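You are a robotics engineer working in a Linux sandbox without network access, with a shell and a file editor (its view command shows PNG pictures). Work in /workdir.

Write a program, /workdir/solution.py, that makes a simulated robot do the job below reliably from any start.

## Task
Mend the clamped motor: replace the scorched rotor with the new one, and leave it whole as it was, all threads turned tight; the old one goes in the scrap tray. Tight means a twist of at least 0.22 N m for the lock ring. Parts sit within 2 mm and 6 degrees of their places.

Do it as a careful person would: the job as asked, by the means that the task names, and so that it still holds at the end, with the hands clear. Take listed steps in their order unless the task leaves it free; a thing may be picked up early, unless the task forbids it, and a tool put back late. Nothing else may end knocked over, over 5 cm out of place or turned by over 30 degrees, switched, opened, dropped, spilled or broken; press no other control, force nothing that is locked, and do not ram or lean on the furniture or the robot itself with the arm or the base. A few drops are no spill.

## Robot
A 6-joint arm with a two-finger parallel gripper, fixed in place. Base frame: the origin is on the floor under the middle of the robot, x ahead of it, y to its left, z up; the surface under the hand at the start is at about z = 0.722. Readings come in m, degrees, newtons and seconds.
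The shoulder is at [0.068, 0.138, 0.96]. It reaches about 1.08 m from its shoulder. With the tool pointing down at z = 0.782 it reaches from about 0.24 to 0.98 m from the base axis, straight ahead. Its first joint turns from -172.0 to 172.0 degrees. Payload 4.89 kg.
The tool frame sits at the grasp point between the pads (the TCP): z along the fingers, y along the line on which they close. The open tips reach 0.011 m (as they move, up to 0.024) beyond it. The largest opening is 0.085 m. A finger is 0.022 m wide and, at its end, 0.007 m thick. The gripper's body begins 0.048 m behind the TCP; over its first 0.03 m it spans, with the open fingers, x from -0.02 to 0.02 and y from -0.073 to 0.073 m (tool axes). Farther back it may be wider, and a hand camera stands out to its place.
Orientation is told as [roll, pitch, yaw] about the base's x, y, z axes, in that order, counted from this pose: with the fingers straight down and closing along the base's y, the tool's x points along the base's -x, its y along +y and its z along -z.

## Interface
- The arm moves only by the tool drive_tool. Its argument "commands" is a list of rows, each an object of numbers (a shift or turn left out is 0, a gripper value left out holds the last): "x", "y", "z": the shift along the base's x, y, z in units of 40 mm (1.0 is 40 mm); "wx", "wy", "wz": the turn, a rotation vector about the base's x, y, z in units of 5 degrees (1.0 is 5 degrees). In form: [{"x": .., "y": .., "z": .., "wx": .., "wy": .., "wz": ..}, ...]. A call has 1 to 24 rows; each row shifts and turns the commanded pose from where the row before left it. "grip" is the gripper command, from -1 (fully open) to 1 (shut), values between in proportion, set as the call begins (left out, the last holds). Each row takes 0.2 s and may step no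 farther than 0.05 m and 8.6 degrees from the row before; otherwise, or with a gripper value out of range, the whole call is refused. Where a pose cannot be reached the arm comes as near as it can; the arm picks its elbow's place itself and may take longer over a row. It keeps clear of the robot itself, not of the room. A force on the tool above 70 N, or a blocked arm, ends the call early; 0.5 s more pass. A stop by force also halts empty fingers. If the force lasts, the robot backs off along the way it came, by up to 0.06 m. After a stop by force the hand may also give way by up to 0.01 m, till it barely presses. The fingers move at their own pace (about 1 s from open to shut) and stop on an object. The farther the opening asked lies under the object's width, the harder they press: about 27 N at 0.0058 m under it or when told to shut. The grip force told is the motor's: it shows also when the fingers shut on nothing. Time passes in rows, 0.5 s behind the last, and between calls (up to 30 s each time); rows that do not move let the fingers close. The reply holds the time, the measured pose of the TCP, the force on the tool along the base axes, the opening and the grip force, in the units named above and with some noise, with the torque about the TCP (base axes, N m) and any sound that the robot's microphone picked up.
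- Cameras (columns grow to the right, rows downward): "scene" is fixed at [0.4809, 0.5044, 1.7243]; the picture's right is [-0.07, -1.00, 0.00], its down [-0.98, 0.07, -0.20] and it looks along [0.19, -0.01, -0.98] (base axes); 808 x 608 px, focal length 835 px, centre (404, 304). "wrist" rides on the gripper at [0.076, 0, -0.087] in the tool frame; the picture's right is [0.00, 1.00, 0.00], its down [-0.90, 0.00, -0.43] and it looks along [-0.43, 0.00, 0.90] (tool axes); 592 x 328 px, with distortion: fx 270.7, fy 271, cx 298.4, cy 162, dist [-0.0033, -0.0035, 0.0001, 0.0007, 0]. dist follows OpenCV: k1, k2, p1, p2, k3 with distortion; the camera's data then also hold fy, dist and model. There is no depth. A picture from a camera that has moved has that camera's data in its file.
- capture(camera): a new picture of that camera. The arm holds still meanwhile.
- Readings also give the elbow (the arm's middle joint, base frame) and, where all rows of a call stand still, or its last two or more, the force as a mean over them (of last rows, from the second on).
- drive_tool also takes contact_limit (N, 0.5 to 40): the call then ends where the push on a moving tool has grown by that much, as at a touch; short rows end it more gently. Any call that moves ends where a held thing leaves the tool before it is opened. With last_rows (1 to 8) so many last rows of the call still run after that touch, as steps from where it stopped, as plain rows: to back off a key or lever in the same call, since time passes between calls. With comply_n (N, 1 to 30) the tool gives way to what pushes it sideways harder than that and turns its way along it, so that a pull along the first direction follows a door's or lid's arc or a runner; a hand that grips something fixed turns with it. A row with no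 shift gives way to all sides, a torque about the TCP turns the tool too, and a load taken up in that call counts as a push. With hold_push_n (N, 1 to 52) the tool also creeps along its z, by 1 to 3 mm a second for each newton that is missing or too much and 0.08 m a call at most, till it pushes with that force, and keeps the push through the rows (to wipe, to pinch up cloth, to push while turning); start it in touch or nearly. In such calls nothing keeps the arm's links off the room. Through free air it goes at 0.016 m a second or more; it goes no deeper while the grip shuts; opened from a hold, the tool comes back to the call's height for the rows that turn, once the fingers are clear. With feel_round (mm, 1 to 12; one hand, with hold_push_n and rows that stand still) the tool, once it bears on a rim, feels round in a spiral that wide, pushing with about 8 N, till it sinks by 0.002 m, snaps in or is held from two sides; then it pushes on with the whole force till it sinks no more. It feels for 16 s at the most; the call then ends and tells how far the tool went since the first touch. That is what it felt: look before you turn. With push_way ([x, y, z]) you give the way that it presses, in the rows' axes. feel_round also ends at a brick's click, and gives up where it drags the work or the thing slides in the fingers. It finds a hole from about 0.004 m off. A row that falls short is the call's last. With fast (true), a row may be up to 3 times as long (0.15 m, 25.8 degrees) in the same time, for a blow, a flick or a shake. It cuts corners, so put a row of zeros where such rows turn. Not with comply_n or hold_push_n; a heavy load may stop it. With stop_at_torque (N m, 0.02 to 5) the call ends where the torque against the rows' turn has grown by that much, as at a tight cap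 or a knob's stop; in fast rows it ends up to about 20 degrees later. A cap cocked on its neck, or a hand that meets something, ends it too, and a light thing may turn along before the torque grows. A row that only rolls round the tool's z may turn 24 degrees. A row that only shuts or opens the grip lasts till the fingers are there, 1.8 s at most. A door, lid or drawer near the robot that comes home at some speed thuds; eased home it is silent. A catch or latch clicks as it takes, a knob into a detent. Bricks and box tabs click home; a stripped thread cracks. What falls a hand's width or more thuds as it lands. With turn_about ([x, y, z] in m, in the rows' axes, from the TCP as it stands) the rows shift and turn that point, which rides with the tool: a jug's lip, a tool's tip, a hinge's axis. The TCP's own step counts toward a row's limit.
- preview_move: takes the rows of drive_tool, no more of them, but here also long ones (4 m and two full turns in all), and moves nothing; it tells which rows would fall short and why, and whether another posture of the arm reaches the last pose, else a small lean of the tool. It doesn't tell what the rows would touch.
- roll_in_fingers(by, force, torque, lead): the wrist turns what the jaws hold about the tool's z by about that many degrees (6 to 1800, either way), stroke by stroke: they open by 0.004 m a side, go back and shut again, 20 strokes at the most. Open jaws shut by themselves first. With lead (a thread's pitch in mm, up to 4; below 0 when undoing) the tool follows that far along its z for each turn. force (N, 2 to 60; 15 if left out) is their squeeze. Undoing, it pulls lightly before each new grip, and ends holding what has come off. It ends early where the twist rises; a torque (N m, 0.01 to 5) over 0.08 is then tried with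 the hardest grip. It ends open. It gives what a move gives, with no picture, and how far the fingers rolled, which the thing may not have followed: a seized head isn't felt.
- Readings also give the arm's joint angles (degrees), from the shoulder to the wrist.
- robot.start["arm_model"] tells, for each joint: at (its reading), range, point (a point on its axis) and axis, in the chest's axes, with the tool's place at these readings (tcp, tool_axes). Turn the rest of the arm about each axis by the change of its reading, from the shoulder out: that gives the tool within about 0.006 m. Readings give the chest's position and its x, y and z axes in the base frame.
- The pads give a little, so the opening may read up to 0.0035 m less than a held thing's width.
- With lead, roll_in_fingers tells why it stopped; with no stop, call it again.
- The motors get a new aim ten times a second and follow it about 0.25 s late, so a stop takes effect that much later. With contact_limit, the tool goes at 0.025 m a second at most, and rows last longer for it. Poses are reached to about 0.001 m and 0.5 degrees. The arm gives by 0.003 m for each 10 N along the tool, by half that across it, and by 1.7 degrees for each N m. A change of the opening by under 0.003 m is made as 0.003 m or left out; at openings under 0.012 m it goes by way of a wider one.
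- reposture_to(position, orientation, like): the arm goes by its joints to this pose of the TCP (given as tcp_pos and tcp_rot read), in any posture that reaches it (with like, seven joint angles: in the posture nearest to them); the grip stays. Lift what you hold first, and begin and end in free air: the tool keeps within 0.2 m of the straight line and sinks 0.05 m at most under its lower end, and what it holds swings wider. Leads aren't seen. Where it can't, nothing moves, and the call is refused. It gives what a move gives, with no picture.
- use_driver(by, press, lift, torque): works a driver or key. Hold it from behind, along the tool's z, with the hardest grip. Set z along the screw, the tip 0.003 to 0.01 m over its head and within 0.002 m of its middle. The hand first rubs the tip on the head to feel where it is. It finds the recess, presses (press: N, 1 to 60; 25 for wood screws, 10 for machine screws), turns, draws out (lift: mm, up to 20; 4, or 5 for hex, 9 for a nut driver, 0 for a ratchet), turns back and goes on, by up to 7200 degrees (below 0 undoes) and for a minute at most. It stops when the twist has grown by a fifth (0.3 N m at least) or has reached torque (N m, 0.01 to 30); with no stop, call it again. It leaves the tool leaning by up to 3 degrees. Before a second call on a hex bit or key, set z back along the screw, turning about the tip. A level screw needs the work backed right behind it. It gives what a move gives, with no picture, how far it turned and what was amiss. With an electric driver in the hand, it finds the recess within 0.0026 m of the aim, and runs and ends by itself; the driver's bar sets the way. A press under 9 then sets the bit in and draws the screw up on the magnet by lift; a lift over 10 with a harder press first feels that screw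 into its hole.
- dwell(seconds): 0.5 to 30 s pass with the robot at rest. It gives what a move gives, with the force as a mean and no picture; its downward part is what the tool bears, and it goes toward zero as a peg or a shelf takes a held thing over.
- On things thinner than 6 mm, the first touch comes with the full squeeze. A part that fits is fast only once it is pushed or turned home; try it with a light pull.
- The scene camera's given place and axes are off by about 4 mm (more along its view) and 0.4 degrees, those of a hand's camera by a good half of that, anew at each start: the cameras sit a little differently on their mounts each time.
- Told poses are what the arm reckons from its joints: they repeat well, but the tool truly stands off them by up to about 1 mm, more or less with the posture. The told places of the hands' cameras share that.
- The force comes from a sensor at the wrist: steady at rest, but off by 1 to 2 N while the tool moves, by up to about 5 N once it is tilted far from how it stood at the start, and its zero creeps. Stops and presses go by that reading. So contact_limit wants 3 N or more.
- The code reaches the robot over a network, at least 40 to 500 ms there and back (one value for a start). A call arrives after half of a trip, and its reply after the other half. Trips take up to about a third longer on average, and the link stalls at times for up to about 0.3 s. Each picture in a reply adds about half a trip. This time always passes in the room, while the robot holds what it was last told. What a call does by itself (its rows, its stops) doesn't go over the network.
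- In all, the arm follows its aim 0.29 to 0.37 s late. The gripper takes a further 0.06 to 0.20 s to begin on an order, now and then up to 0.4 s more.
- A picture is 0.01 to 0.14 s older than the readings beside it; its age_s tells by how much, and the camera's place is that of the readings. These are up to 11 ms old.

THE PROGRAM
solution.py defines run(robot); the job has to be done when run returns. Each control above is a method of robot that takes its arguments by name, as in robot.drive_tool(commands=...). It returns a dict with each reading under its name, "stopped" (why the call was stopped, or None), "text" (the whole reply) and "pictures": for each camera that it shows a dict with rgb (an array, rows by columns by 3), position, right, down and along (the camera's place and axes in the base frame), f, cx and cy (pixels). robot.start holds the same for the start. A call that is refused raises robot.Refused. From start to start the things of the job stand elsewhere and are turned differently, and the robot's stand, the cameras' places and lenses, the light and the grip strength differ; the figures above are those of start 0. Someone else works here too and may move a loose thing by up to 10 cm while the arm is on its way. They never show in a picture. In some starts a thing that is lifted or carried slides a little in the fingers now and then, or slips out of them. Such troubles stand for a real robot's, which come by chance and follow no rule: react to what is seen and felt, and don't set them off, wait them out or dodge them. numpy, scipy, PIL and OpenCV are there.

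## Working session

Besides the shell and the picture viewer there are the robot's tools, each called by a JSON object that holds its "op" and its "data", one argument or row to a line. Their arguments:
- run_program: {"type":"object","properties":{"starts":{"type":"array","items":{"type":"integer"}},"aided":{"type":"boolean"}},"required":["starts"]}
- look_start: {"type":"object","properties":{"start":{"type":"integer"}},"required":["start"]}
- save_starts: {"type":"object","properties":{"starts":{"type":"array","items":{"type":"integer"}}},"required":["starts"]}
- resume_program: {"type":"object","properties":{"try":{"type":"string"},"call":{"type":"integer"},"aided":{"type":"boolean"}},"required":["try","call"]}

Start 0 reads:
time_s: 0.0
tcp_pos: [0.5501, 0.1057, 1.0373]
tcp_rot: [0.0, 0.0, 0.0]
wrist_force: [0.0, 0.0, 0.0]
ft_torque: [0.0, 0.0, 0.0]
finger_gap: 0.0853
finger_force: 0.0
joint angles: [-3.3, 0.8, 0.0, 104.8, 105.6, 90.0, -3.3]
elbow: [0.0659, 0.0071, 1.3851]
chest position: [0.0, -0.0, 0.9599]
chest axes: [[1.0, 0.0, 0.0], [0.0, 1.0, 0.0], [0.0, 0.0, 1.0]]
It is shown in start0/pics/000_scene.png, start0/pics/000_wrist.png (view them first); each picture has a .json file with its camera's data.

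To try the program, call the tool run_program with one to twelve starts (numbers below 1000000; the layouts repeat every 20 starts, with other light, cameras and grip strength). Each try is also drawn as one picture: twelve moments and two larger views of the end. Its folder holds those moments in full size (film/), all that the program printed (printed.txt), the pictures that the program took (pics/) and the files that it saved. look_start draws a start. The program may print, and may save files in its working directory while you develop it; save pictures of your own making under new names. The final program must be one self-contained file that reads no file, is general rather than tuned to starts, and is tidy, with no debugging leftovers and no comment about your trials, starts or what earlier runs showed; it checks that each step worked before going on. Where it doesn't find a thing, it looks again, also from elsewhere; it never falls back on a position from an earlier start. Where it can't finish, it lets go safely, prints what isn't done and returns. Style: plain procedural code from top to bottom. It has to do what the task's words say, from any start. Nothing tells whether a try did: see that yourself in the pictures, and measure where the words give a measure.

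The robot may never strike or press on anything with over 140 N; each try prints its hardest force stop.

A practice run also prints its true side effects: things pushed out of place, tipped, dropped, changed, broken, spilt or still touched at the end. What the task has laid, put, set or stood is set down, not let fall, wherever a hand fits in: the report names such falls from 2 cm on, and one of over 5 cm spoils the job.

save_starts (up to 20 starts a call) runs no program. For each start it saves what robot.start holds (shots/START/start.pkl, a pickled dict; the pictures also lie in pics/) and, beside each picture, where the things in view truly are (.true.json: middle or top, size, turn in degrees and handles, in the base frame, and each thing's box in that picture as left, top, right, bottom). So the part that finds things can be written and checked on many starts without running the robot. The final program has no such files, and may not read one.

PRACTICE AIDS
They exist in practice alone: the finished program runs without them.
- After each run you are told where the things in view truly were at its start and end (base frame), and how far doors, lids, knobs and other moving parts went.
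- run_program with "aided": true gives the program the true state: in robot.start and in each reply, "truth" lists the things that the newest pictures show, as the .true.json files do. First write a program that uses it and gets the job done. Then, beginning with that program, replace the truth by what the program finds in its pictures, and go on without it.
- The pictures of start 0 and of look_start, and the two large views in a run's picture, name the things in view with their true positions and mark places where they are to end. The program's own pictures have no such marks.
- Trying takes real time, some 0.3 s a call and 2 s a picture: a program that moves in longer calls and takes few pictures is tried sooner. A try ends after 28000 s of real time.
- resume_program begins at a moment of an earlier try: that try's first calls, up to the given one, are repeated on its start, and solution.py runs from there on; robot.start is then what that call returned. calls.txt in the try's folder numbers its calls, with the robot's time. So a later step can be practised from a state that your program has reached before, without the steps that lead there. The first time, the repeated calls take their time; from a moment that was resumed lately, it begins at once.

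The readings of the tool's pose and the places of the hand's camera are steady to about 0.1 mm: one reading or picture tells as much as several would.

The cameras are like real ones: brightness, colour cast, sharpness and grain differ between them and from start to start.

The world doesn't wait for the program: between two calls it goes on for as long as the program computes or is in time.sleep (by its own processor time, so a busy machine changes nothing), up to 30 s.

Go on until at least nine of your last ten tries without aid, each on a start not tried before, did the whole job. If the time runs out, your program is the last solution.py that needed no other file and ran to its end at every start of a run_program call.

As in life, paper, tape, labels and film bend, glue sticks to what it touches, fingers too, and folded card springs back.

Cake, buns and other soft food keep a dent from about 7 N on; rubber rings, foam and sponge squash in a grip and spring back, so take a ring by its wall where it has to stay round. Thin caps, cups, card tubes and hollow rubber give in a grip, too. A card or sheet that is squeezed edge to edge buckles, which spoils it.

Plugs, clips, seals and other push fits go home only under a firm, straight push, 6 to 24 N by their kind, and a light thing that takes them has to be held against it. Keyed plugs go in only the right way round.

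```bash
cd /workdir; ls -laR . | head -50; cat start0/pics/*.json
```

```text
.:
total 16
drwxr-xr-x  4 agent agent 4096 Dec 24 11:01 .
drwxr-xr-x 22 root  root  4096 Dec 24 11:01 ..
drwxr-xr-x  2 agent agent 4096 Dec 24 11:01 pics
drwxr-xr-x  3 agent agent 4096 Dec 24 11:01 start0

./pics:
total 8
drwxr-xr-x 2 agent agent 4096 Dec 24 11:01 .
drwxr-xr-x 4 agent agent 4096 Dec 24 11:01 ..

./start0:
total 12
drwxr-xr-x 3 agent agent 4096 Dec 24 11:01 .
drwxr-xr-x 4 agent agent 4096 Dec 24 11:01 ..
drwxr-xr-x 2 agent agent 4096 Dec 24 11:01 pics

./start0/pics:
total 964
drwxr-xr-x 2 agent agent   4096 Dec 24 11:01 .
drwxr-xr-x 3 agent agent   4096 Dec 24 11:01 ..
-rw-r--r-- 1 agent agent    198 Jan  1  1970 000_scene.json
-rw-r--r-- 1 agent agent 677541 Jan  1  1970 000_scene.png
-rw-r--r-- 1 agent agent    275 Jan  1  1970 000_wrist.json
-rw-r--r-- 1 agent agent 290479 Jan  1  1970 000_wrist.png
{"position": [0.4809, 0.5044, 1.7243], "right": [-0.0663, -0.9978, 0.0], "down": [-0.9786, 0.0651, -0.1953], "along": [0.1948, -0.013, -0.9808], "f": 835.2, "cx": 404.0, "cy": 304.0, "age_s": 0.097}{"position": [0.4741, 0.1057, 1.1242], "right": [0.0001, 1.0, -0.0003], "down": [0.9029, 0.0001, 0.4299], "along": [0.4299, -0.0004, -0.9029], "f": 270.7, "cx": 298.4, "cy": 162.0, "fy": 271.0, "dist": [-0.0033, -0.0035, 0.0001, 0.0007, 0], "model": "radial", "age_s": 0.024}
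```

View /workdir/start0/pics/000_scene.png

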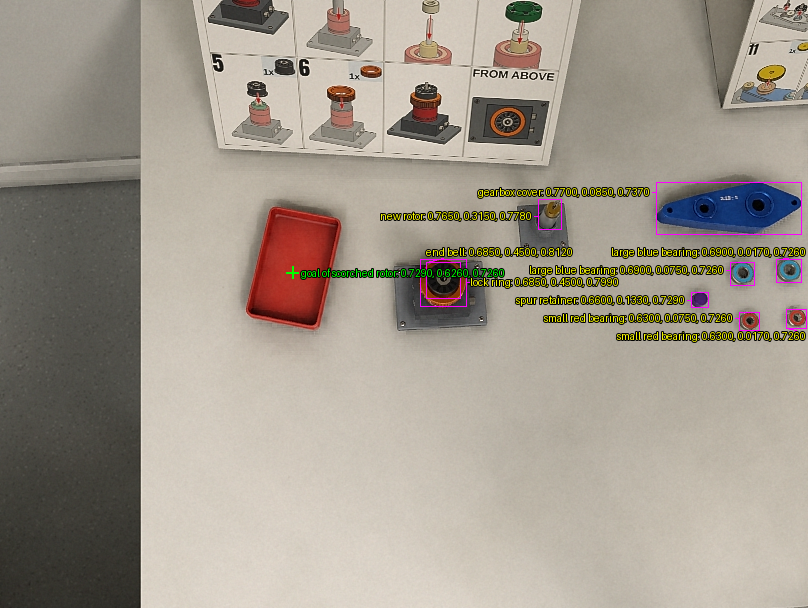

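View /workdir/start0/pics/000_wrist.png

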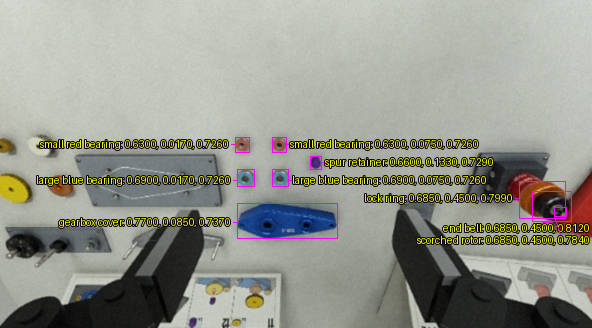

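{"op": "save_starts", "data": {
  "starts": [0,1,2,3,4,5,6,7,8,9,10,11,12,13,14,15,16,17,18,19]
}}

```text
shots/0: start.pkl, pics/000_scene.true.json, pics/000_wrist.true.json
shots/1: start.pkl, pics/000_scene.true.json, pics/000_wrist.true.json
shots/2: start.pkl, pics/000_scene.true.json, pics/000_wrist.true.json
shots/3: start.pkl, pics/000_scene.true.json, pics/000_wrist.true.json
shots/4: start.pkl, pics/000_scene.true.json, pics/000_wrist.true.json
shots/5: start.pkl, pics/000_scene.true.json, pics/000_wrist.true.json
shots/6: start.pkl, pics/000_scene.true.json, pics/000_wrist.true.json
shots/7: start.pkl, pics/000_scene.true.json, pics/000_wrist.true.json
shots/8: start.pkl, pics/000_scene.true.json, pics/000_wrist.true.json
shots/9: start.pkl, pics/000_scene.true.json, pics/000_wrist.true.json
shots/10: start.pkl, pics/000_scene.true.json, pics/000_wrist.true.json
shots/11: start.pkl, pics/000_scene.true.json, pics/000_wrist.true.json
shots/12: start.pkl, pics/000_scene.true.json, pics/000_wrist.true.json
shots/13: start.pkl, pics/000_scene.true.json, pics/000_wrist.true.json
shots/14: start.pkl, pics/000_scene.true.json, pics/000_wrist.true.json
shots/15: start.pkl, pics/000_scene.true.json, pics/000_wrist.true.json
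shots/16: start.pkl, pics/000_scene.true.json, pics/000_wrist.true.json
shots/17: start.pkl, pics/000_scene.true.json, pics/000_wrist.true.json
shots/18: start.pkl, pics/000_scene.true.json, pics/000_wrist.true.json
shots/19: start.pkl, pics/000_scene.true.json, pics/000_wrist.true.json
```

```bash
cd /workdir; ls -R shots | head -30; cat shots/0/pics/*.true.json; nproc; python3 -c "import cv2,scipy,numpy,sys; print(cv2.__version__,scipy.__version__,numpy.__version__,sys.version)"
```

```text
shots:
0
1
10
11
12
13
14
15
16
17
18
19
2
3
4
5
6
7
8
9

shots/0:
pics
start.pkl

shots/0/pics:
000_scene.json
000_scene.png
000_scene.true.json
{"time_s": 0.0, "things": [{"name": "new rotor", "centre": [0.765, 0.315, 0.778], "size": [0.02, 0.02, 0.104], "yaw": -90.0, "tilt": 0, "foot_top_z": [0.726, 0.83], "box": [538, 199, 561, 229]}, {"name": "end bell", "centre": [0.685, 0.45, 0.812], "size": [0.042, 0.042, 0.024], "yaw": -90.0, "tilt": 0, "foot_top_z": [0.8, 0.824], "box": [426, 262, 460, 298]}, {"name": "lock ring", "centre": [0.685, 0.45, 0.799], "size": [0.052, 0.052, 0.015], "yaw": -90.0, "tilt": 0, "foot_top_z": [0.792, 0.807], "box": [420, 259, 466, 306]}, {"name": "scorched rotor", "centre": [0.685, 0.45, 0.784], "size": [0.02, 0.02, 0.104], "yaw": -90.0, "tilt": 0, "foot_top_z": [0.732, 0.836]}, {"name": "scrap tray", "top": [0.729, 0.626, 0.726], "size": [0.08, 0.13], "yaw": -105.0}, {"name": "small red bearing", "centre": [0.63, 0.075, 0.726], "size": [0.022, 0.022, 0.008], "yaw": -90.0, "tilt": 0, "foot_top_z": [0.722, 0.73], "box": [739, 312, 759, 330]}, {"name": "spur retainer", "centre": [0.66, 0.133, 0.729], "size": [0.017, 0.017, 0.014], "yaw": -90.0, "tilt": 0, "foot_top_z": [0.722, 0.736], "box": [691, 292, 708, 307]}, {"name": "small red bearing", "centre":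 [0.63, 0.017, 0.726], "size": [0.022, 0.022, 0.008], "yaw": -90.0, "tilt": 0, "foot_top_z": [0.722, 0.73], "box": [786, 309, 806, 328]}, {"name": "large blue bearing", "centre": [0.69, 0.075, 0.726], "size": [0.028, 0.028, 0.008], "yaw": -90.0, "tilt": 0, "foot_top_z": [0.722, 0.73], "box": [730, 262, 754, 285]}, {"name": "large blue bearing", "centre": [0.69, 0.017, 0.726], "size": [0.028, 0.028, 0.008], "yaw": -90.0, "tilt": 0, "foot_top_z": [0.722, 0.73], "box": [776, 259, 801, 282]}, {"name": "gearbox cover", "centre": [0.77, 0.085, 0.737], "size": [0.172, 0.059, 0.031], "yaw": -90.0, "tilt": 0, "foot_top_z": [0.722, 0.753], "box": [656, 182, 801, 234]}]}{"time_s": 0.0, "things": [{"name": "new rotor", "centre": [0.765, 0.315, 0.778], "size": [0.02, 0.02, 0.104], "yaw": -90.0, "tilt": 0, "foot_top_z": [0.726, 0.83]}, {"name": "end bell", "centre": [0.685, 0.45, 0.812], "size": [0.042, 0.042, 0.024], "yaw": -90.0, "tilt": 0, "foot_top_z": [0.8, 0.824], "box": [532, 191, 571, 221]}, {"name": "lock ring", "centre": [0.685, 0.45, 0.799], "size": [0.052, 0.052, 0.015], "yaw": -90.0, "tilt": 0, "foot_top_z": [0.792, 0.807], "box": [519, 181, 565, 218]}, {"name": "scorched rotor", "centre": [0.685, 0.45, 0.784], "size": [0.02, 0.02, 0.104], "yaw": -90.0, "tilt": 0, "foot_top_z": [0.732, 0.836], "box": [554, 207, 566, 216]}, {"name": "scrap tray", "top": [0.729, 0.626, 0.726], "size": [0.08, 0.13], "yaw": -105.0}, {"name": "small red bearing", "centre": [0.63, 0.075, 0.726], "size": [0.022, 0.022, 0.008], "yaw": -90.0, "tilt": 0, "foot_top_z": [0.722, 0.73], "box": [272, 137, 286, 152]}, {"name": "spur retainer", "centre": [0.66, 0.133, 0.729], "size": [0.017, 0.017, 0.014], "yaw": -90.0, "tilt": 0, "foot_top_z": [0.722, 0.736], "box": [310, 156, 321, 169]}, {"name": "small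 red bearing", "centre": [0.63, 0.017, 0.726], "size": [0.022, 0.022, 0.008], "yaw": -90.0, "tilt": 0, "foot_top_z": [0.722, 0.73], "box": [235, 137, 249, 152]}, {"name": "large blue bearing", "centre": [0.69, 0.075, 0.726], "size": [0.028, 0.028, 0.008], "yaw": -90.0, "tilt": 0, "foot_top_z": [0.722, 0.73], "box": [272, 169, 288, 186]}, {"name": "large blue bearing", "centre": [0.69, 0.017, 0.726], "size": [0.028, 0.028, 0.008], "yaw": -90.0, "tilt": 0, "foot_top_z": [0.722, 0.73], "box": [237, 169, 254, 186]}, {"name": "gearbox cover", "centre": [0.77, 0.085, 0.737], "size": [0.172, 0.059, 0.031], "yaw": -90.0, "tilt": 0, "foot_top_z": [0.722, 0.753], "box": [237, 203, 337, 238]}]}2
4.12.0 1.16.1 2.3.5 3.13.15 (main, Aug  5 2026, 12:25:43) [GCC 15.3.0]
```

```bash
cd /workdir; cat > lst.py <<'E'
import json,pickle,numpy as np,cv2
ims=[]
for s in range(20):
    d=pickle.load(open(f'shots/{s}/start.pkl','rb'))
    t=json.load(open(f'shots/{s}/pics/000_scene.true.json'))
    print(s,d['tcp_pos'],d['tcp_rot'],d['pictures']['scene']['position'],d['pictures']['scene']['along'],d['pictures']['scene']['f'])
    for th in t['things']:
        if th['name'] in('new rotor','end bell','lock ring','scorched rotor','scrap tray') : print('    ',th['name'],th.get('centre',th.get('top')),th['size'],th['yaw'],th.get('foot_top_z'))
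    ims.append(d['pictures']['scene']['rgb'][...,::-1])
print({k:v for k,v in d.items() if k!='pictures'})
for k in range(2):
    pass
for k in range(0,20,4):
    cv2.imwrite(f'm{k}.png',np.vstack([np.hstack(ims[k:k+2]),np.hstack(ims[k+2:k+4])]))
E
python3 lst.py
```

```text
0 [0.5501, 0.1057, 1.0373] [0.0, 0.0, 0.0] [0.4809 0.5044 1.7243] [ 0.1948 -0.013  -0.9808] 835.2
     new rotor [0.765, 0.315, 0.778] [0.02, 0.02, 0.104] -90.0 [0.726, 0.83]
     end bell [0.685, 0.45, 0.812] [0.042, 0.042, 0.024] -90.0 [0.8, 0.824]
     lock ring [0.685, 0.45, 0.799] [0.052, 0.052, 0.015] -90.0 [0.792, 0.807]
     scorched rotor [0.685, 0.45, 0.784] [0.02, 0.02, 0.104] -90.0 [0.732, 0.836]
     scrap tray [0.729, 0.626, 0.726] [0.08, 0.13] -105.0 None
1 [0.5515, 0.0976, 1.0523] [-0.1, 0.0, -0.1] [0.4287 0.4016 1.692 ] [ 0.2544 -0.1077 -0.9611] 835.2
     new rotor [0.715, 0.115, 0.778] [0.02, 0.02, 0.104] -90.0 [0.726, 0.83]
     end bell [0.635, 0.25, 0.812] [0.042, 0.042, 0.024] -90.0 [0.8, 0.824]
     lock ring [0.635, 0.25, 0.799] [0.052, 0.052, 0.015] -90.0 [0.792, 0.807]
     scorched rotor [0.635, 0.25, 0.784] [0.02, 0.02, 0.104] -90.0 [0.732, 0.836]
     scrap tray [0.743, 0.224, 0.726] [0.08, 0.13] -14.0 None
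     scrap tray [0.743, 0.224, 0.734] [0.09, 0.14, 0.024] -14.0 [0.722, 0.746]
2 [0.3729, 0.2979, 1.0579] [0.0, 0.0, 0.0] [0.4205 0.0712 1.6599] [ 0.2642  0.2246 -0.9379] 835.2
     new rotor [0.715, 0.115, 0.778] [0.02, 0.02, 0.104] -90.0 [0.726, 0.83]
     end bell [0.635, 0.25, 0.812] [0.042, 0.042, 0.024] -90.0 [0.8, 0.824]
     lock ring [0.635, 0.25, 0.799] [0.052, 0.052, 0.015] -90.0 [0.792, 0.807]
     scorched rotor [0.635, 0.25, 0.784] [0.02, 0.02, 0.104] -90.0 [0.732, 0.836]
     scrap tray [0.68, 0.382, 0.726] [0.08, 0.13] -109.0 None
3 [0.1915, 0.5921, 1.0208] [-0.1, -0.1, 0.0] [0.2249 0.494  1.7225] [ 0.4887 -0.1273 -0.8631] 835.2
     new rotor [0.765, 0.215, 0.778] [0.02, 0.02, 0.104] -90.0 [0.726, 0.83]
     end bell [0.685, 0.35, 0.812] [0.042, 0.042, 0.024] -90.0 [0.8, 0.824]
     lock ring [0.685, 0.35, 0.799] [0.052, 0.052, 0.015] -90.0 [0.792, 0.807]
     scorched rotor [0.685, 0.35, 0.784] [0.02, 0.02, 0.104] -90.0 [0.732, 0.836]
     scrap tray [0.737, 0.515, 0.726] [0.08, 0.13] -81.0 None
4 [0.4148, 0.2763, 1.0341] [0.0, 0.1, 0.0] [0.2671 0.4811 1.9808] [ 0.3697 -0.0685 -0.9266] 835.2
     new rotor [0.765, 0.215, 0.778] [0.02, 0.02, 0.104] -90.0 [0.726, 0.83]
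     end bell [0.685, 0.35, 0.812] [0.042, 0.042, 0.024] -90.0 [0.8, 0.824]
     lock ring [0.685, 0.35, 0.799] [0.052, 0.052, 0.015] -90.0 [0.792, 0.807]
     scorched rotor [0.685, 0.35, 0.784] [0.02, 0.02, 0.104] -90.0 [0.732, 0.836]
     scrap tray [0.736, 0.538, 0.726] [0.08, 0.13] -115.0 None
5 [0.2863, 0.479, 1.0665] [0.0, 0.0, 0.0] [0.453  0.6404 1.6822] [ 0.2969 -0.3102 -0.9031] 835.2
     new rotor [0.815, 0.215, 0.778] [0.02, 0.02, 0.104] -90.0 [0.726, 0.83]
     end bell [0.735, 0.35, 0.812] [0.042, 0.042, 0.024] -90.0 [0.8, 0.824]
     lock ring [0.735, 0.35, 0.799] [0.052, 0.052, 0.015] -90.0 [0.792, 0.807]
     scorched rotor [0.735, 0.35, 0.784] [0.02, 0.02, 0.104] -90.0 [0.732, 0.836]
     scrap tray [0.677, 0.473, 0.726] [0.08, 0.13] -80.0 None
6 [0.2141, 0.5269, 1.0474] [0.0, 0.0, -0.1] [0.269  0.3999 1.7639] [ 0.4471 -0.0782 -0.891 ] 835.2
     new rotor [0.765, 0.215, 0.778] [0.02, 0.02, 0.104] -90.0 [0.726, 0.83]
     end bell [0.685, 0.35, 0.812] [0.042, 0.042, 0.024] -90.0 [0.8, 0.824]
     lock ring [0.685, 0.35, 0.799] [0.052, 0.052, 0.015] -90.0 [0.792, 0.807]
     scrap tray [0.746, 0.504, 0.726] [0.08, 0.13] -99.0 None
7 [0.5862, 0.0961, 1.1029] [0.0, 0.0, -0.1] [0.4386 0.4375 1.6933] [ 0.236  -0.0656 -0.9695] 805.2
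     new rotor [0.715, 0.265, 0.778] [0.02, 0.02, 0.104] -90.0 [0.726, 0.83]
     end bell [0.635, 0.4, 0.812] [0.042, 0.042, 0.024] -90.0 [0.8, 0.824]
     lock ring [0.635, 0.4, 0.799] [0.052, 0.052, 0.015] -90.0 [0.792, 0.807]
     scorched rotor [0.635, 0.4, 0.784] [0.02, 0.02, 0.104] -90.0 [0.732, 0.836]
     scrap tray [0.676, 0.575, 0.726] [0.08, 0.13] -93.0 None
8 [0.325, 0.3806, 1.0766] [0.0, 0.0, 0.0] [0.3537 0.5671 1.6474] [ 0.3425 -0.1913 -0.9198] 835.2
     new rotor [0.715, 0.265, 0.778] [0.02, 0.02, 0.104] -90.0 [0.726, 0.83]
     end bell [0.635, 0.4, 0.812] [0.042, 0.042, 0.024] -90.0 [0.8, 0.824]
     lock ring [0.635, 0.4, 0.799] [0.052, 0.052, 0.015] -90.0 [0.792, 0.807]
     scorched rotor [0.635, 0.4, 0.784] [0.02, 0.02, 0.104] -90.0 [0.732, 0.836]
     scrap tray [0.699, 0.522, 0.726] [0.08, 0.13] -114.0 None
9 [0.3491, 0.4676, 1.0965] [0.0, 0.0, 0.0] [0.5403 0.33   1.7546] [ 0.0986 -0.0037 -0.9951] 596.1
     new rotor [0.815, 0.165, 0.778] [0.02, 0.02, 0.104] -90.0 [0.726, 0.83]
     end bell [0.735, 0.3, 0.812] [0.042, 0.042, 0.024] -90.0 [0.8, 0.824]
     lock ring [0.735, 0.3, 0.799] [0.052, 0.052, 0.015] -90.0 [0.792, 0.807]
     scrap tray [0.898, 0.194, 0.726] [0.08, 0.13] -180.0 None
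10 [0.4879, -0.0034, 1.0065] [-0.1, 0.0, 0.0] [ 0.414  -0.1127  1.608 ] [ 0.3602  0.5463 -0.7562] 835.2
     new rotor [0.865, 0.165, 0.778] [0.02, 0.02, 0.104] -90.0 [0.726, 0.83]
     end bell [0.785, 0.3, 0.812] [0.042, 0.042, 0.024] -90.0 [0.8, 0.824]
     lock ring [0.785, 0.3, 0.799] [0.052, 0.052, 0.015] -90.0 [0.792, 0.807]
     scorched rotor [0.785, 0.3, 0.784] [0.02, 0.02, 0.104] -90.0 [0.732, 0.836]
     scrap tray [0.746, 0.441, 0.726] [0.08, 0.13] -69.0 None
11 [0.4721, 0.2683, 1.0604] [0.0, 0.0, 0.0] [0.3809 0.3529 1.6677] [ 0.2856  0.1762 -0.942 ] 835.2
     new rotor [0.715, 0.315, 0.778] [0.02, 0.02, 0.104] -90.0 [0.726, 0.83]
     end bell [0.635, 0.45, 0.812] [0.042, 0.042, 0.024] -90.0 [0.8, 0.824]
     lock ring [0.635, 0.45, 0.799] [0.052, 0.052, 0.015] -90.0 [0.792, 0.807]
     scorched rotor [0.635, 0.45, 0.784] [0.02, 0.02, 0.104] -90.0 [0.732, 0.836]
     scrap tray [0.604, 0.59, 0.726] [0.08, 0.13] -91.0 None
12 [0.5352, 0.166, 1.019] [0.0, 0.0, 0.0] [0.2611 0.5516 1.9831] [ 0.3402 -0.1055 -0.9344] 835.2
     new rotor [0.765, 0.265, 0.778] [0.02, 0.02, 0.104] -90.0 [0.726, 0.83]
     end bell [0.685, 0.4, 0.812] [0.042, 0.042, 0.024] -90.0 [0.8, 0.824]
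     lock ring [0.685, 0.4, 0.799] [0.052, 0.052, 0.015] -90.0 [0.792, 0.807]
     scorched rotor [0.685, 0.4, 0.784] [0.02, 0.02, 0.104] -90.0 [0.732, 0.836]
     scrap tray [0.698, 0.59, 0.726] [0.08, 0.13] -66.0 None
13 [0.5307, 0.2791, 1.0577] [0.0, 0.0, 0.1] [0.3082 0.5106 1.6578] [ 0.3477 -0.159  -0.924 ] 706.3
     new rotor [0.715, 0.265, 0.778] [0.02, 0.02, 0.104] -90.0 [0.726, 0.83]
     end bell [0.635, 0.4, 0.812] [0.042, 0.042, 0.024] -90.0 [0.8, 0.824]
     lock ring [0.635, 0.4, 0.799] [0.052, 0.052, 0.015] -90.0 [0.792, 0.807]
     scorched rotor [0.635, 0.4, 0.784] [0.02, 0.02, 0.104] -90.0 [0.732, 0.836]
     scrap tray [0.607, 0.52, 0.726] [0.08, 0.13] -71.0 None
     scrap tray [0.607, 0.52, 0.734] [0.09, 0.14, 0.024] -71.0 [0.722, 0.746]
14 [0.4179, 0.3758, 1.0864] [0.0, 0.0, 0.0] [0.5436 0.4362 1.7184] [ 0.2602  0.0379 -0.9648] 835.2
     new rotor [0.865, 0.315, 0.778] [0.02, 0.02, 0.104] -90.0 [0.726, 0.83]
     end bell [0.785, 0.45, 0.812] [0.042, 0.042, 0.024] -90.0 [0.8, 0.824]
     lock ring [0.785, 0.45, 0.799] [0.052, 0.052, 0.015] -90.0 [0.792, 0.807]
     scorched rotor [0.785, 0.45, 0.784] [0.02, 0.02, 0.104] -90.0 [0.732, 0.836]
     scrap tray [0.835, 0.612, 0.726] [0.08, 0.13] -105.0 None
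15 [0.4456, 0.4043, 1.0663] [0.3, 0.4, 0.0] [0.4117 0.2279 1.6879] [ 0.3297  0.1373 -0.934 ] 835.2
     new rotor [0.715, 0.215, 0.778] [0.02, 0.02, 0.104] -90.0 [0.726, 0.83]
     end bell [0.635, 0.35, 0.812] [0.042, 0.042, 0.024] -90.0 [0.8, 0.824]
     lock ring [0.635, 0.35, 0.799] [0.052, 0.052, 0.015] -90.0 [0.792, 0.807]
     scorched rotor [0.635, 0.35, 0.784] [0.02, 0.02, 0.104] -90.0 [0.732, 0.836]
     scrap tray [0.576, 0.48, 0.726] [0.08, 0.13] -100.0 None
     scrap tray [0.576, 0.48, 0.734] [0.09, 0.14, 0.024] -100.0 [0.722, 0.746]
16 [0.2577, 0.4162, 1.0029] [0.0, 0.0, 0.0] [0.2612 0.2548 1.7041] [ 0.4172  0.1351 -0.8987] 835.2
     new rotor [0.715, 0.215, 0.778] [0.02, 0.02, 0.104] -90.0 [0.726, 0.83]
     end bell [0.635, 0.35, 0.812] [0.042, 0.042, 0.024] -90.0 [0.8, 0.824]
     lock ring [0.635, 0.35, 0.799] [0.052, 0.052, 0.015] -90.0 [0.792, 0.807]
     scorched rotor [0.635, 0.35, 0.784] [0.02, 0.02, 0.104] -90.0 [0.732, 0.836]
     scrap tray [0.66, 0.543, 0.726] [0.08, 0.13] -109.0 None
17 [0.5522, 0.0958, 1.0085] [0.1, -0.1, -0.1] [0.5698 0.292  1.6904] [ 0.2008 -0.0075 -0.9796] 835.2
     new rotor [0.865, 0.165, 0.778] [0.02, 0.02, 0.104] -90.0 [0.726, 0.83]
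     end bell [0.785, 0.3, 0.812] [0.042, 0.042, 0.024] -90.0 [0.8, 0.824]
     lock ring [0.785, 0.3, 0.799] [0.052, 0.052, 0.015] -90.0 [0.792, 0.807]
     scorched rotor [0.785, 0.3, 0.784] [0.02, 0.02, 0.104] -90.0 [0.732, 0.836]
     scrap tray [0.82, 0.461, 0.726] [0.08, 0.13] -77.0 None
18 [0.5763, 0.2211, 1.0701] [0.0, -0.1, 0.0] [0.3272 0.4461 1.6348] [ 0.3811 -0.1403 -0.9138] 835.2
     new rotor [0.715, 0.215, 0.778] [0.02, 0.02, 0.104] -90.0 [0.726, 0.83]
     end bell [0.635, 0.35, 0.812] [0.042, 0.042, 0.024] -90.0 [0.8, 0.824]
     lock ring [0.635, 0.35, 0.799] [0.052, 0.052, 0.015] -90.0 [0.792, 0.807]
     scorched rotor [0.635, 0.35, 0.784] [0.02, 0.02, 0.104] -90.0 [0.732, 0.836]
     scrap tray [0.715, 0.503, 0.726] [0.08, 0.13] -89.0 None
19 [0.4156, 0.2749, 1.0347] [0.1, 0.1, -0.1] [0.4916 0.2904 1.687 ] [ 0.2313 -0.0852 -0.9691] 803.7
     new rotor [0.765, 0.115, 0.778] [0.02, 0.02, 0.104] -90.0 [0.726, 0.83]
     end bell [0.685, 0.25, 0.812] [0.042, 0.042, 0.024] -90.0 [0.8, 0.824]
     lock ring [0.685, 0.25, 0.799] [0.052, 0.052, 0.015] -90.0 [0.792, 0.807]
     scorched rotor [0.685, 0.25, 0.784] [0.02, 0.02, 0.104] -90.0 [0.732, 0.836]
     scrap tray [0.734, 0.384, 0.726] [0.08, 0.13] -93.0 None
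{'stopped': None, 'text': 'time_s: 0.0\ntcp_pos: [0.4156, 0.2749, 1.0347]\ntcp_rot: [0.1, 0.1, -0.1]\nwrist_force: [0.0, 0.0, 0.0]\nft_torque: [0.0, 0.0, 0.0]\nfinger_gap: 0.0853\nfinger_force: 0.0\njoint angles: [20.3, -6.5, 0.0, 112.2, 105.6, 89.9, 20.4]\nelbow: [0.0122, -0.0102, 1.3819]\nchest position: [0.0002, 0.0003, 0.96]\nchest axes: [[1.0, 0.0, 0.0], [0.0, 1.0, 0.0], [0.0, 0.0, 1.0]]', 'time_s': 0.0, 'tcp_pos': [0.4156, 0.2749, 1.0347], 'tcp_rot': [0.1, 0.1, -0.1], 'wrist_force': [0.0, 0.0, 0.0], 'ft_torque': [0.0, 0.0, 0.0], 'finger_gap': 0.0853, 'finger_force': 0.0, 'joint angles': [20.3, -6.5, 0.0, 112.2, 105.6, 89.9, 20.4], 'elbow': [0.0122, -0.0102, 1.3819], 'chest position': [0.0002, 0.0003, 0.96], 'chest axes': [[1.0, 0.0, 0.0], [0.0, 1.0, 0.0], [0.0, 0.0, 1.0]], 'arm_model': {'at': [20.31, -6.54, 0.0, 112.16, 105.55, 89.91, 20.42], 'range': [[-170.0, 170.0], [-95.0, 112.0], [0.0, 0.0], [2.0, 164.0], [-66.0, 273.0], [-170.0, 170.0], [-175.0, 175.0]], 'point': [[0.06, 0.0, 0.0], [0.0121, 0.1294, 0.0], [0.0121, 0.1294, 0.0], [0.0122, -0.0102, 0.4222], [0.3662, 0.1208, 0.3167], [0.3222, 0.2399, 0.3167], [0.4158, 0.2747, 0.2166]], 'axis': [[0.0, 0.0, 1.0], [-0.347, 0.9378, 0.0], [0.0, 0.0, 0.0], [-0.347, 0.9378, 0.0], [0.347, -0.9378, 0.0], [-0.9378, -0.347, 0.0012], [-0.0016, 0.001, -1.0]], 'slides': [False, False, False, False, False, False, False], 'tcp': [0.4156, 0.2748, 0.0745], 'tool_axes': [[-1.0, 0.0019, 0.0016], [0.0019, 1.0, 0.001], [-0.0016, 0.001, -1.0]]}}
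```

View /workdir/m0.png

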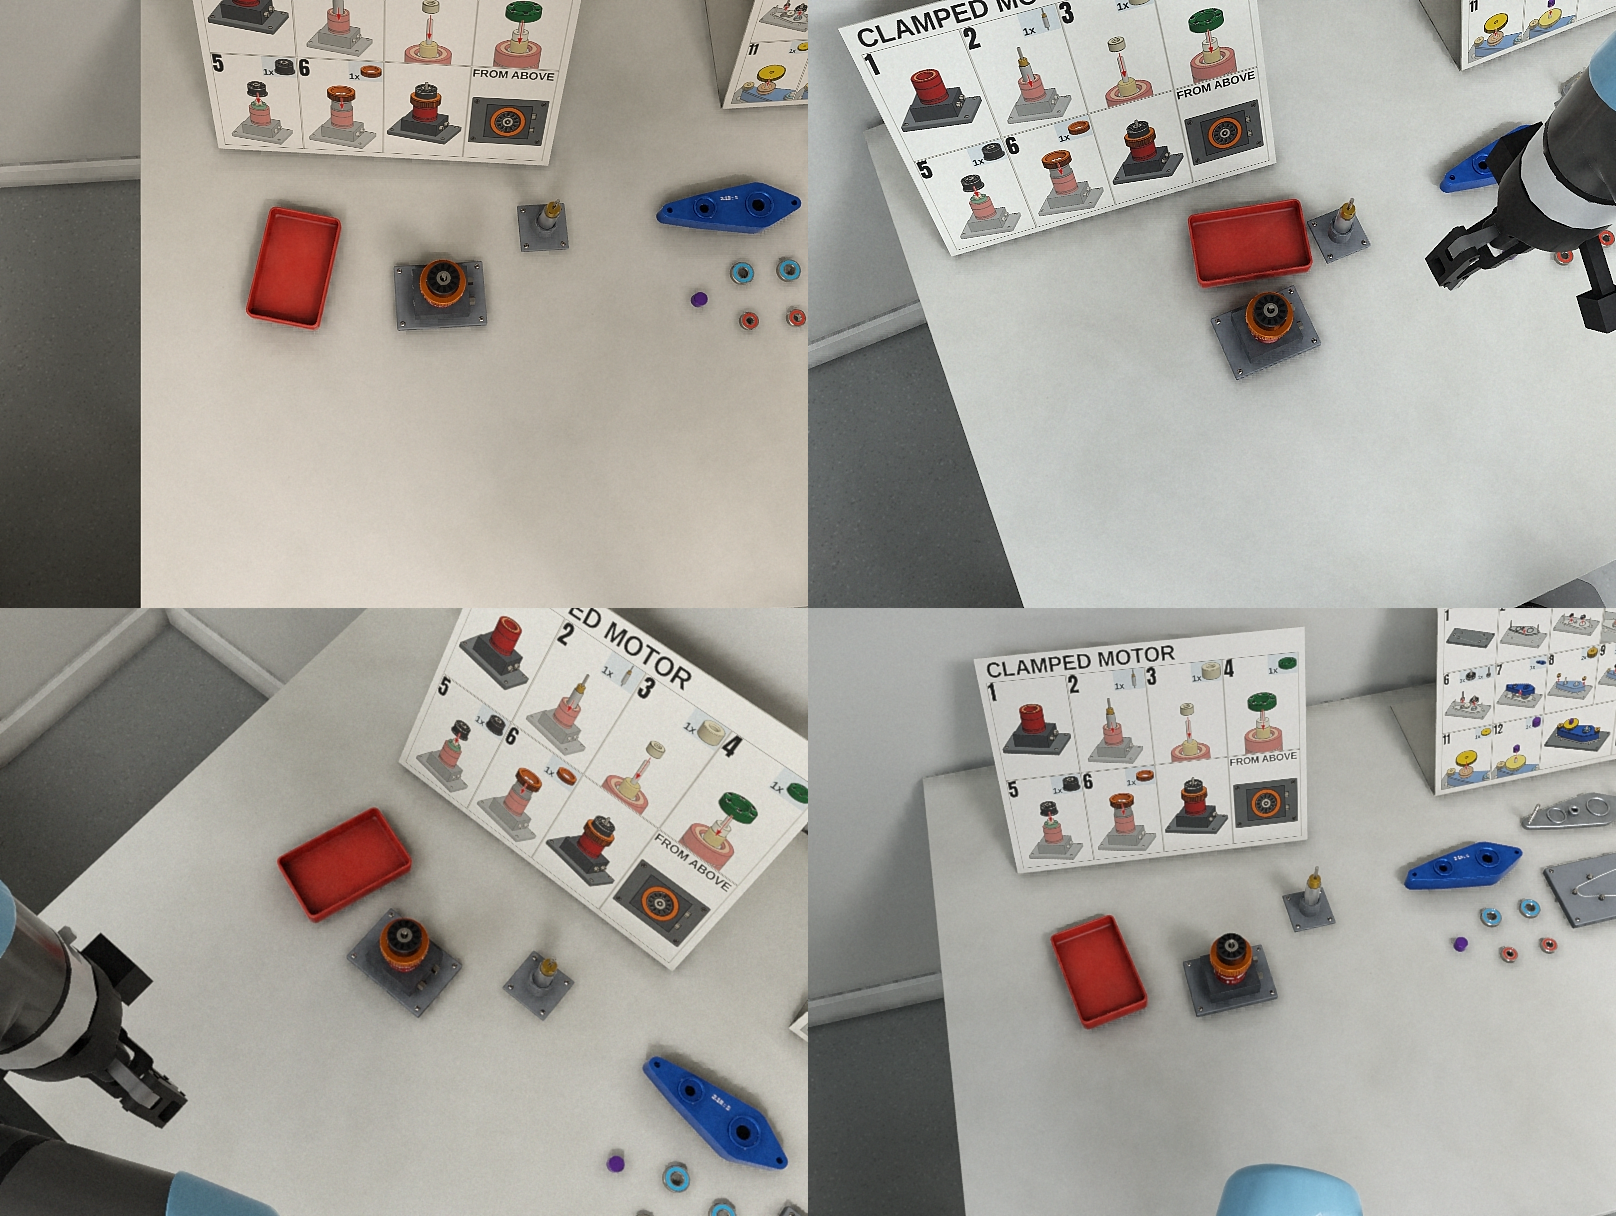

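View /workdir/m8.png

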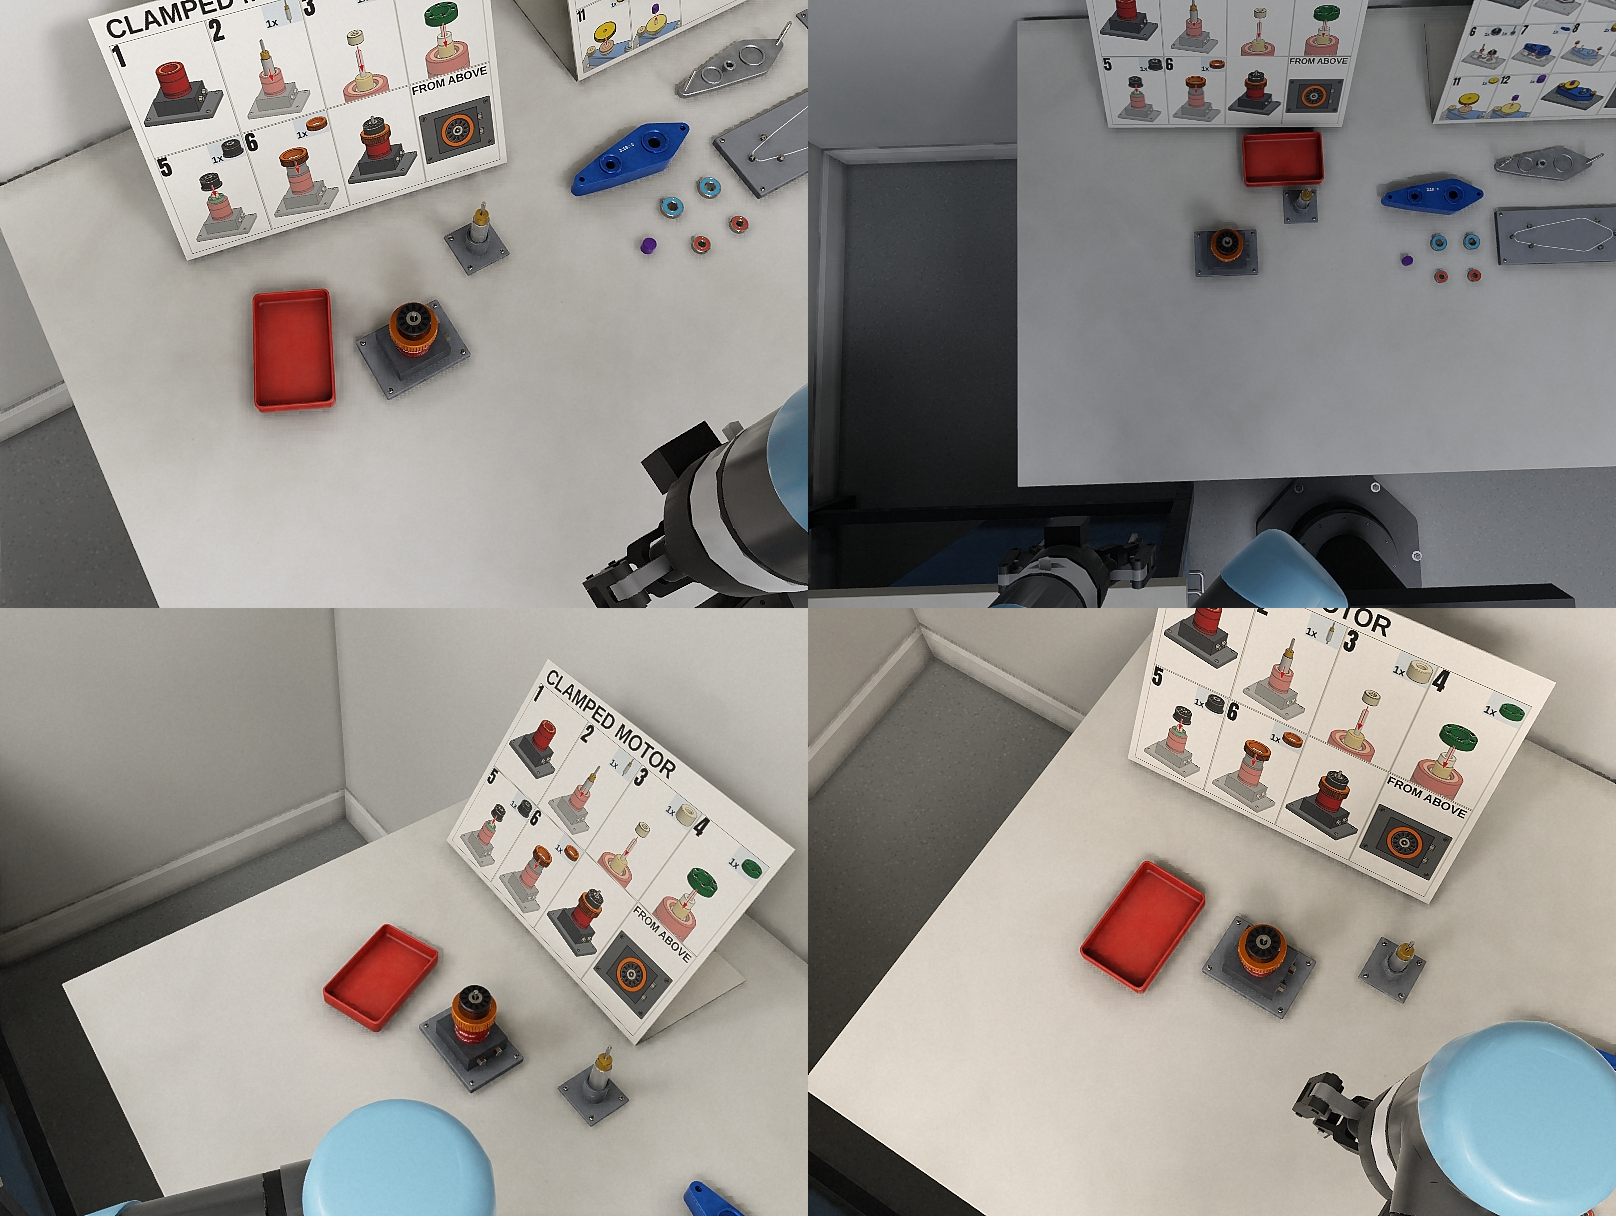

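```bash
cd /workdir; cat > z.py <<'E'
import pickle,cv2,numpy as np
def g(s): return pickle.load(open(f'shots/{s}/start.pkl','rb'))['pictures']['scene']['rgb'][...,::-1]
a=g(8)[0:270,90:520]; cv2.imwrite('z1.png',cv2.resize(a,None,fx=3.5,fy=3.5,interpolation=cv2.INTER_CUBIC))
a=g(10)[360:540,400:660]; cv2.imwrite('z2.png',cv2.resize(a,None,fx=5,fy=5,interpolation=cv2.INTER_CUBIC))
ims=[cv2.resize(g(s),None,fx=.6,fy=.6,interpolation=cv2.INTER_AREA) for s in [4,5,6,7,12,13,14,15,16,17,18,19]]
cv2.imwrite('z3.png',np.vstack([np.hstack(ims[i:i+4]) for i in (0,4,8)]))
E
python3 z.py
```

```text
(no output)
```

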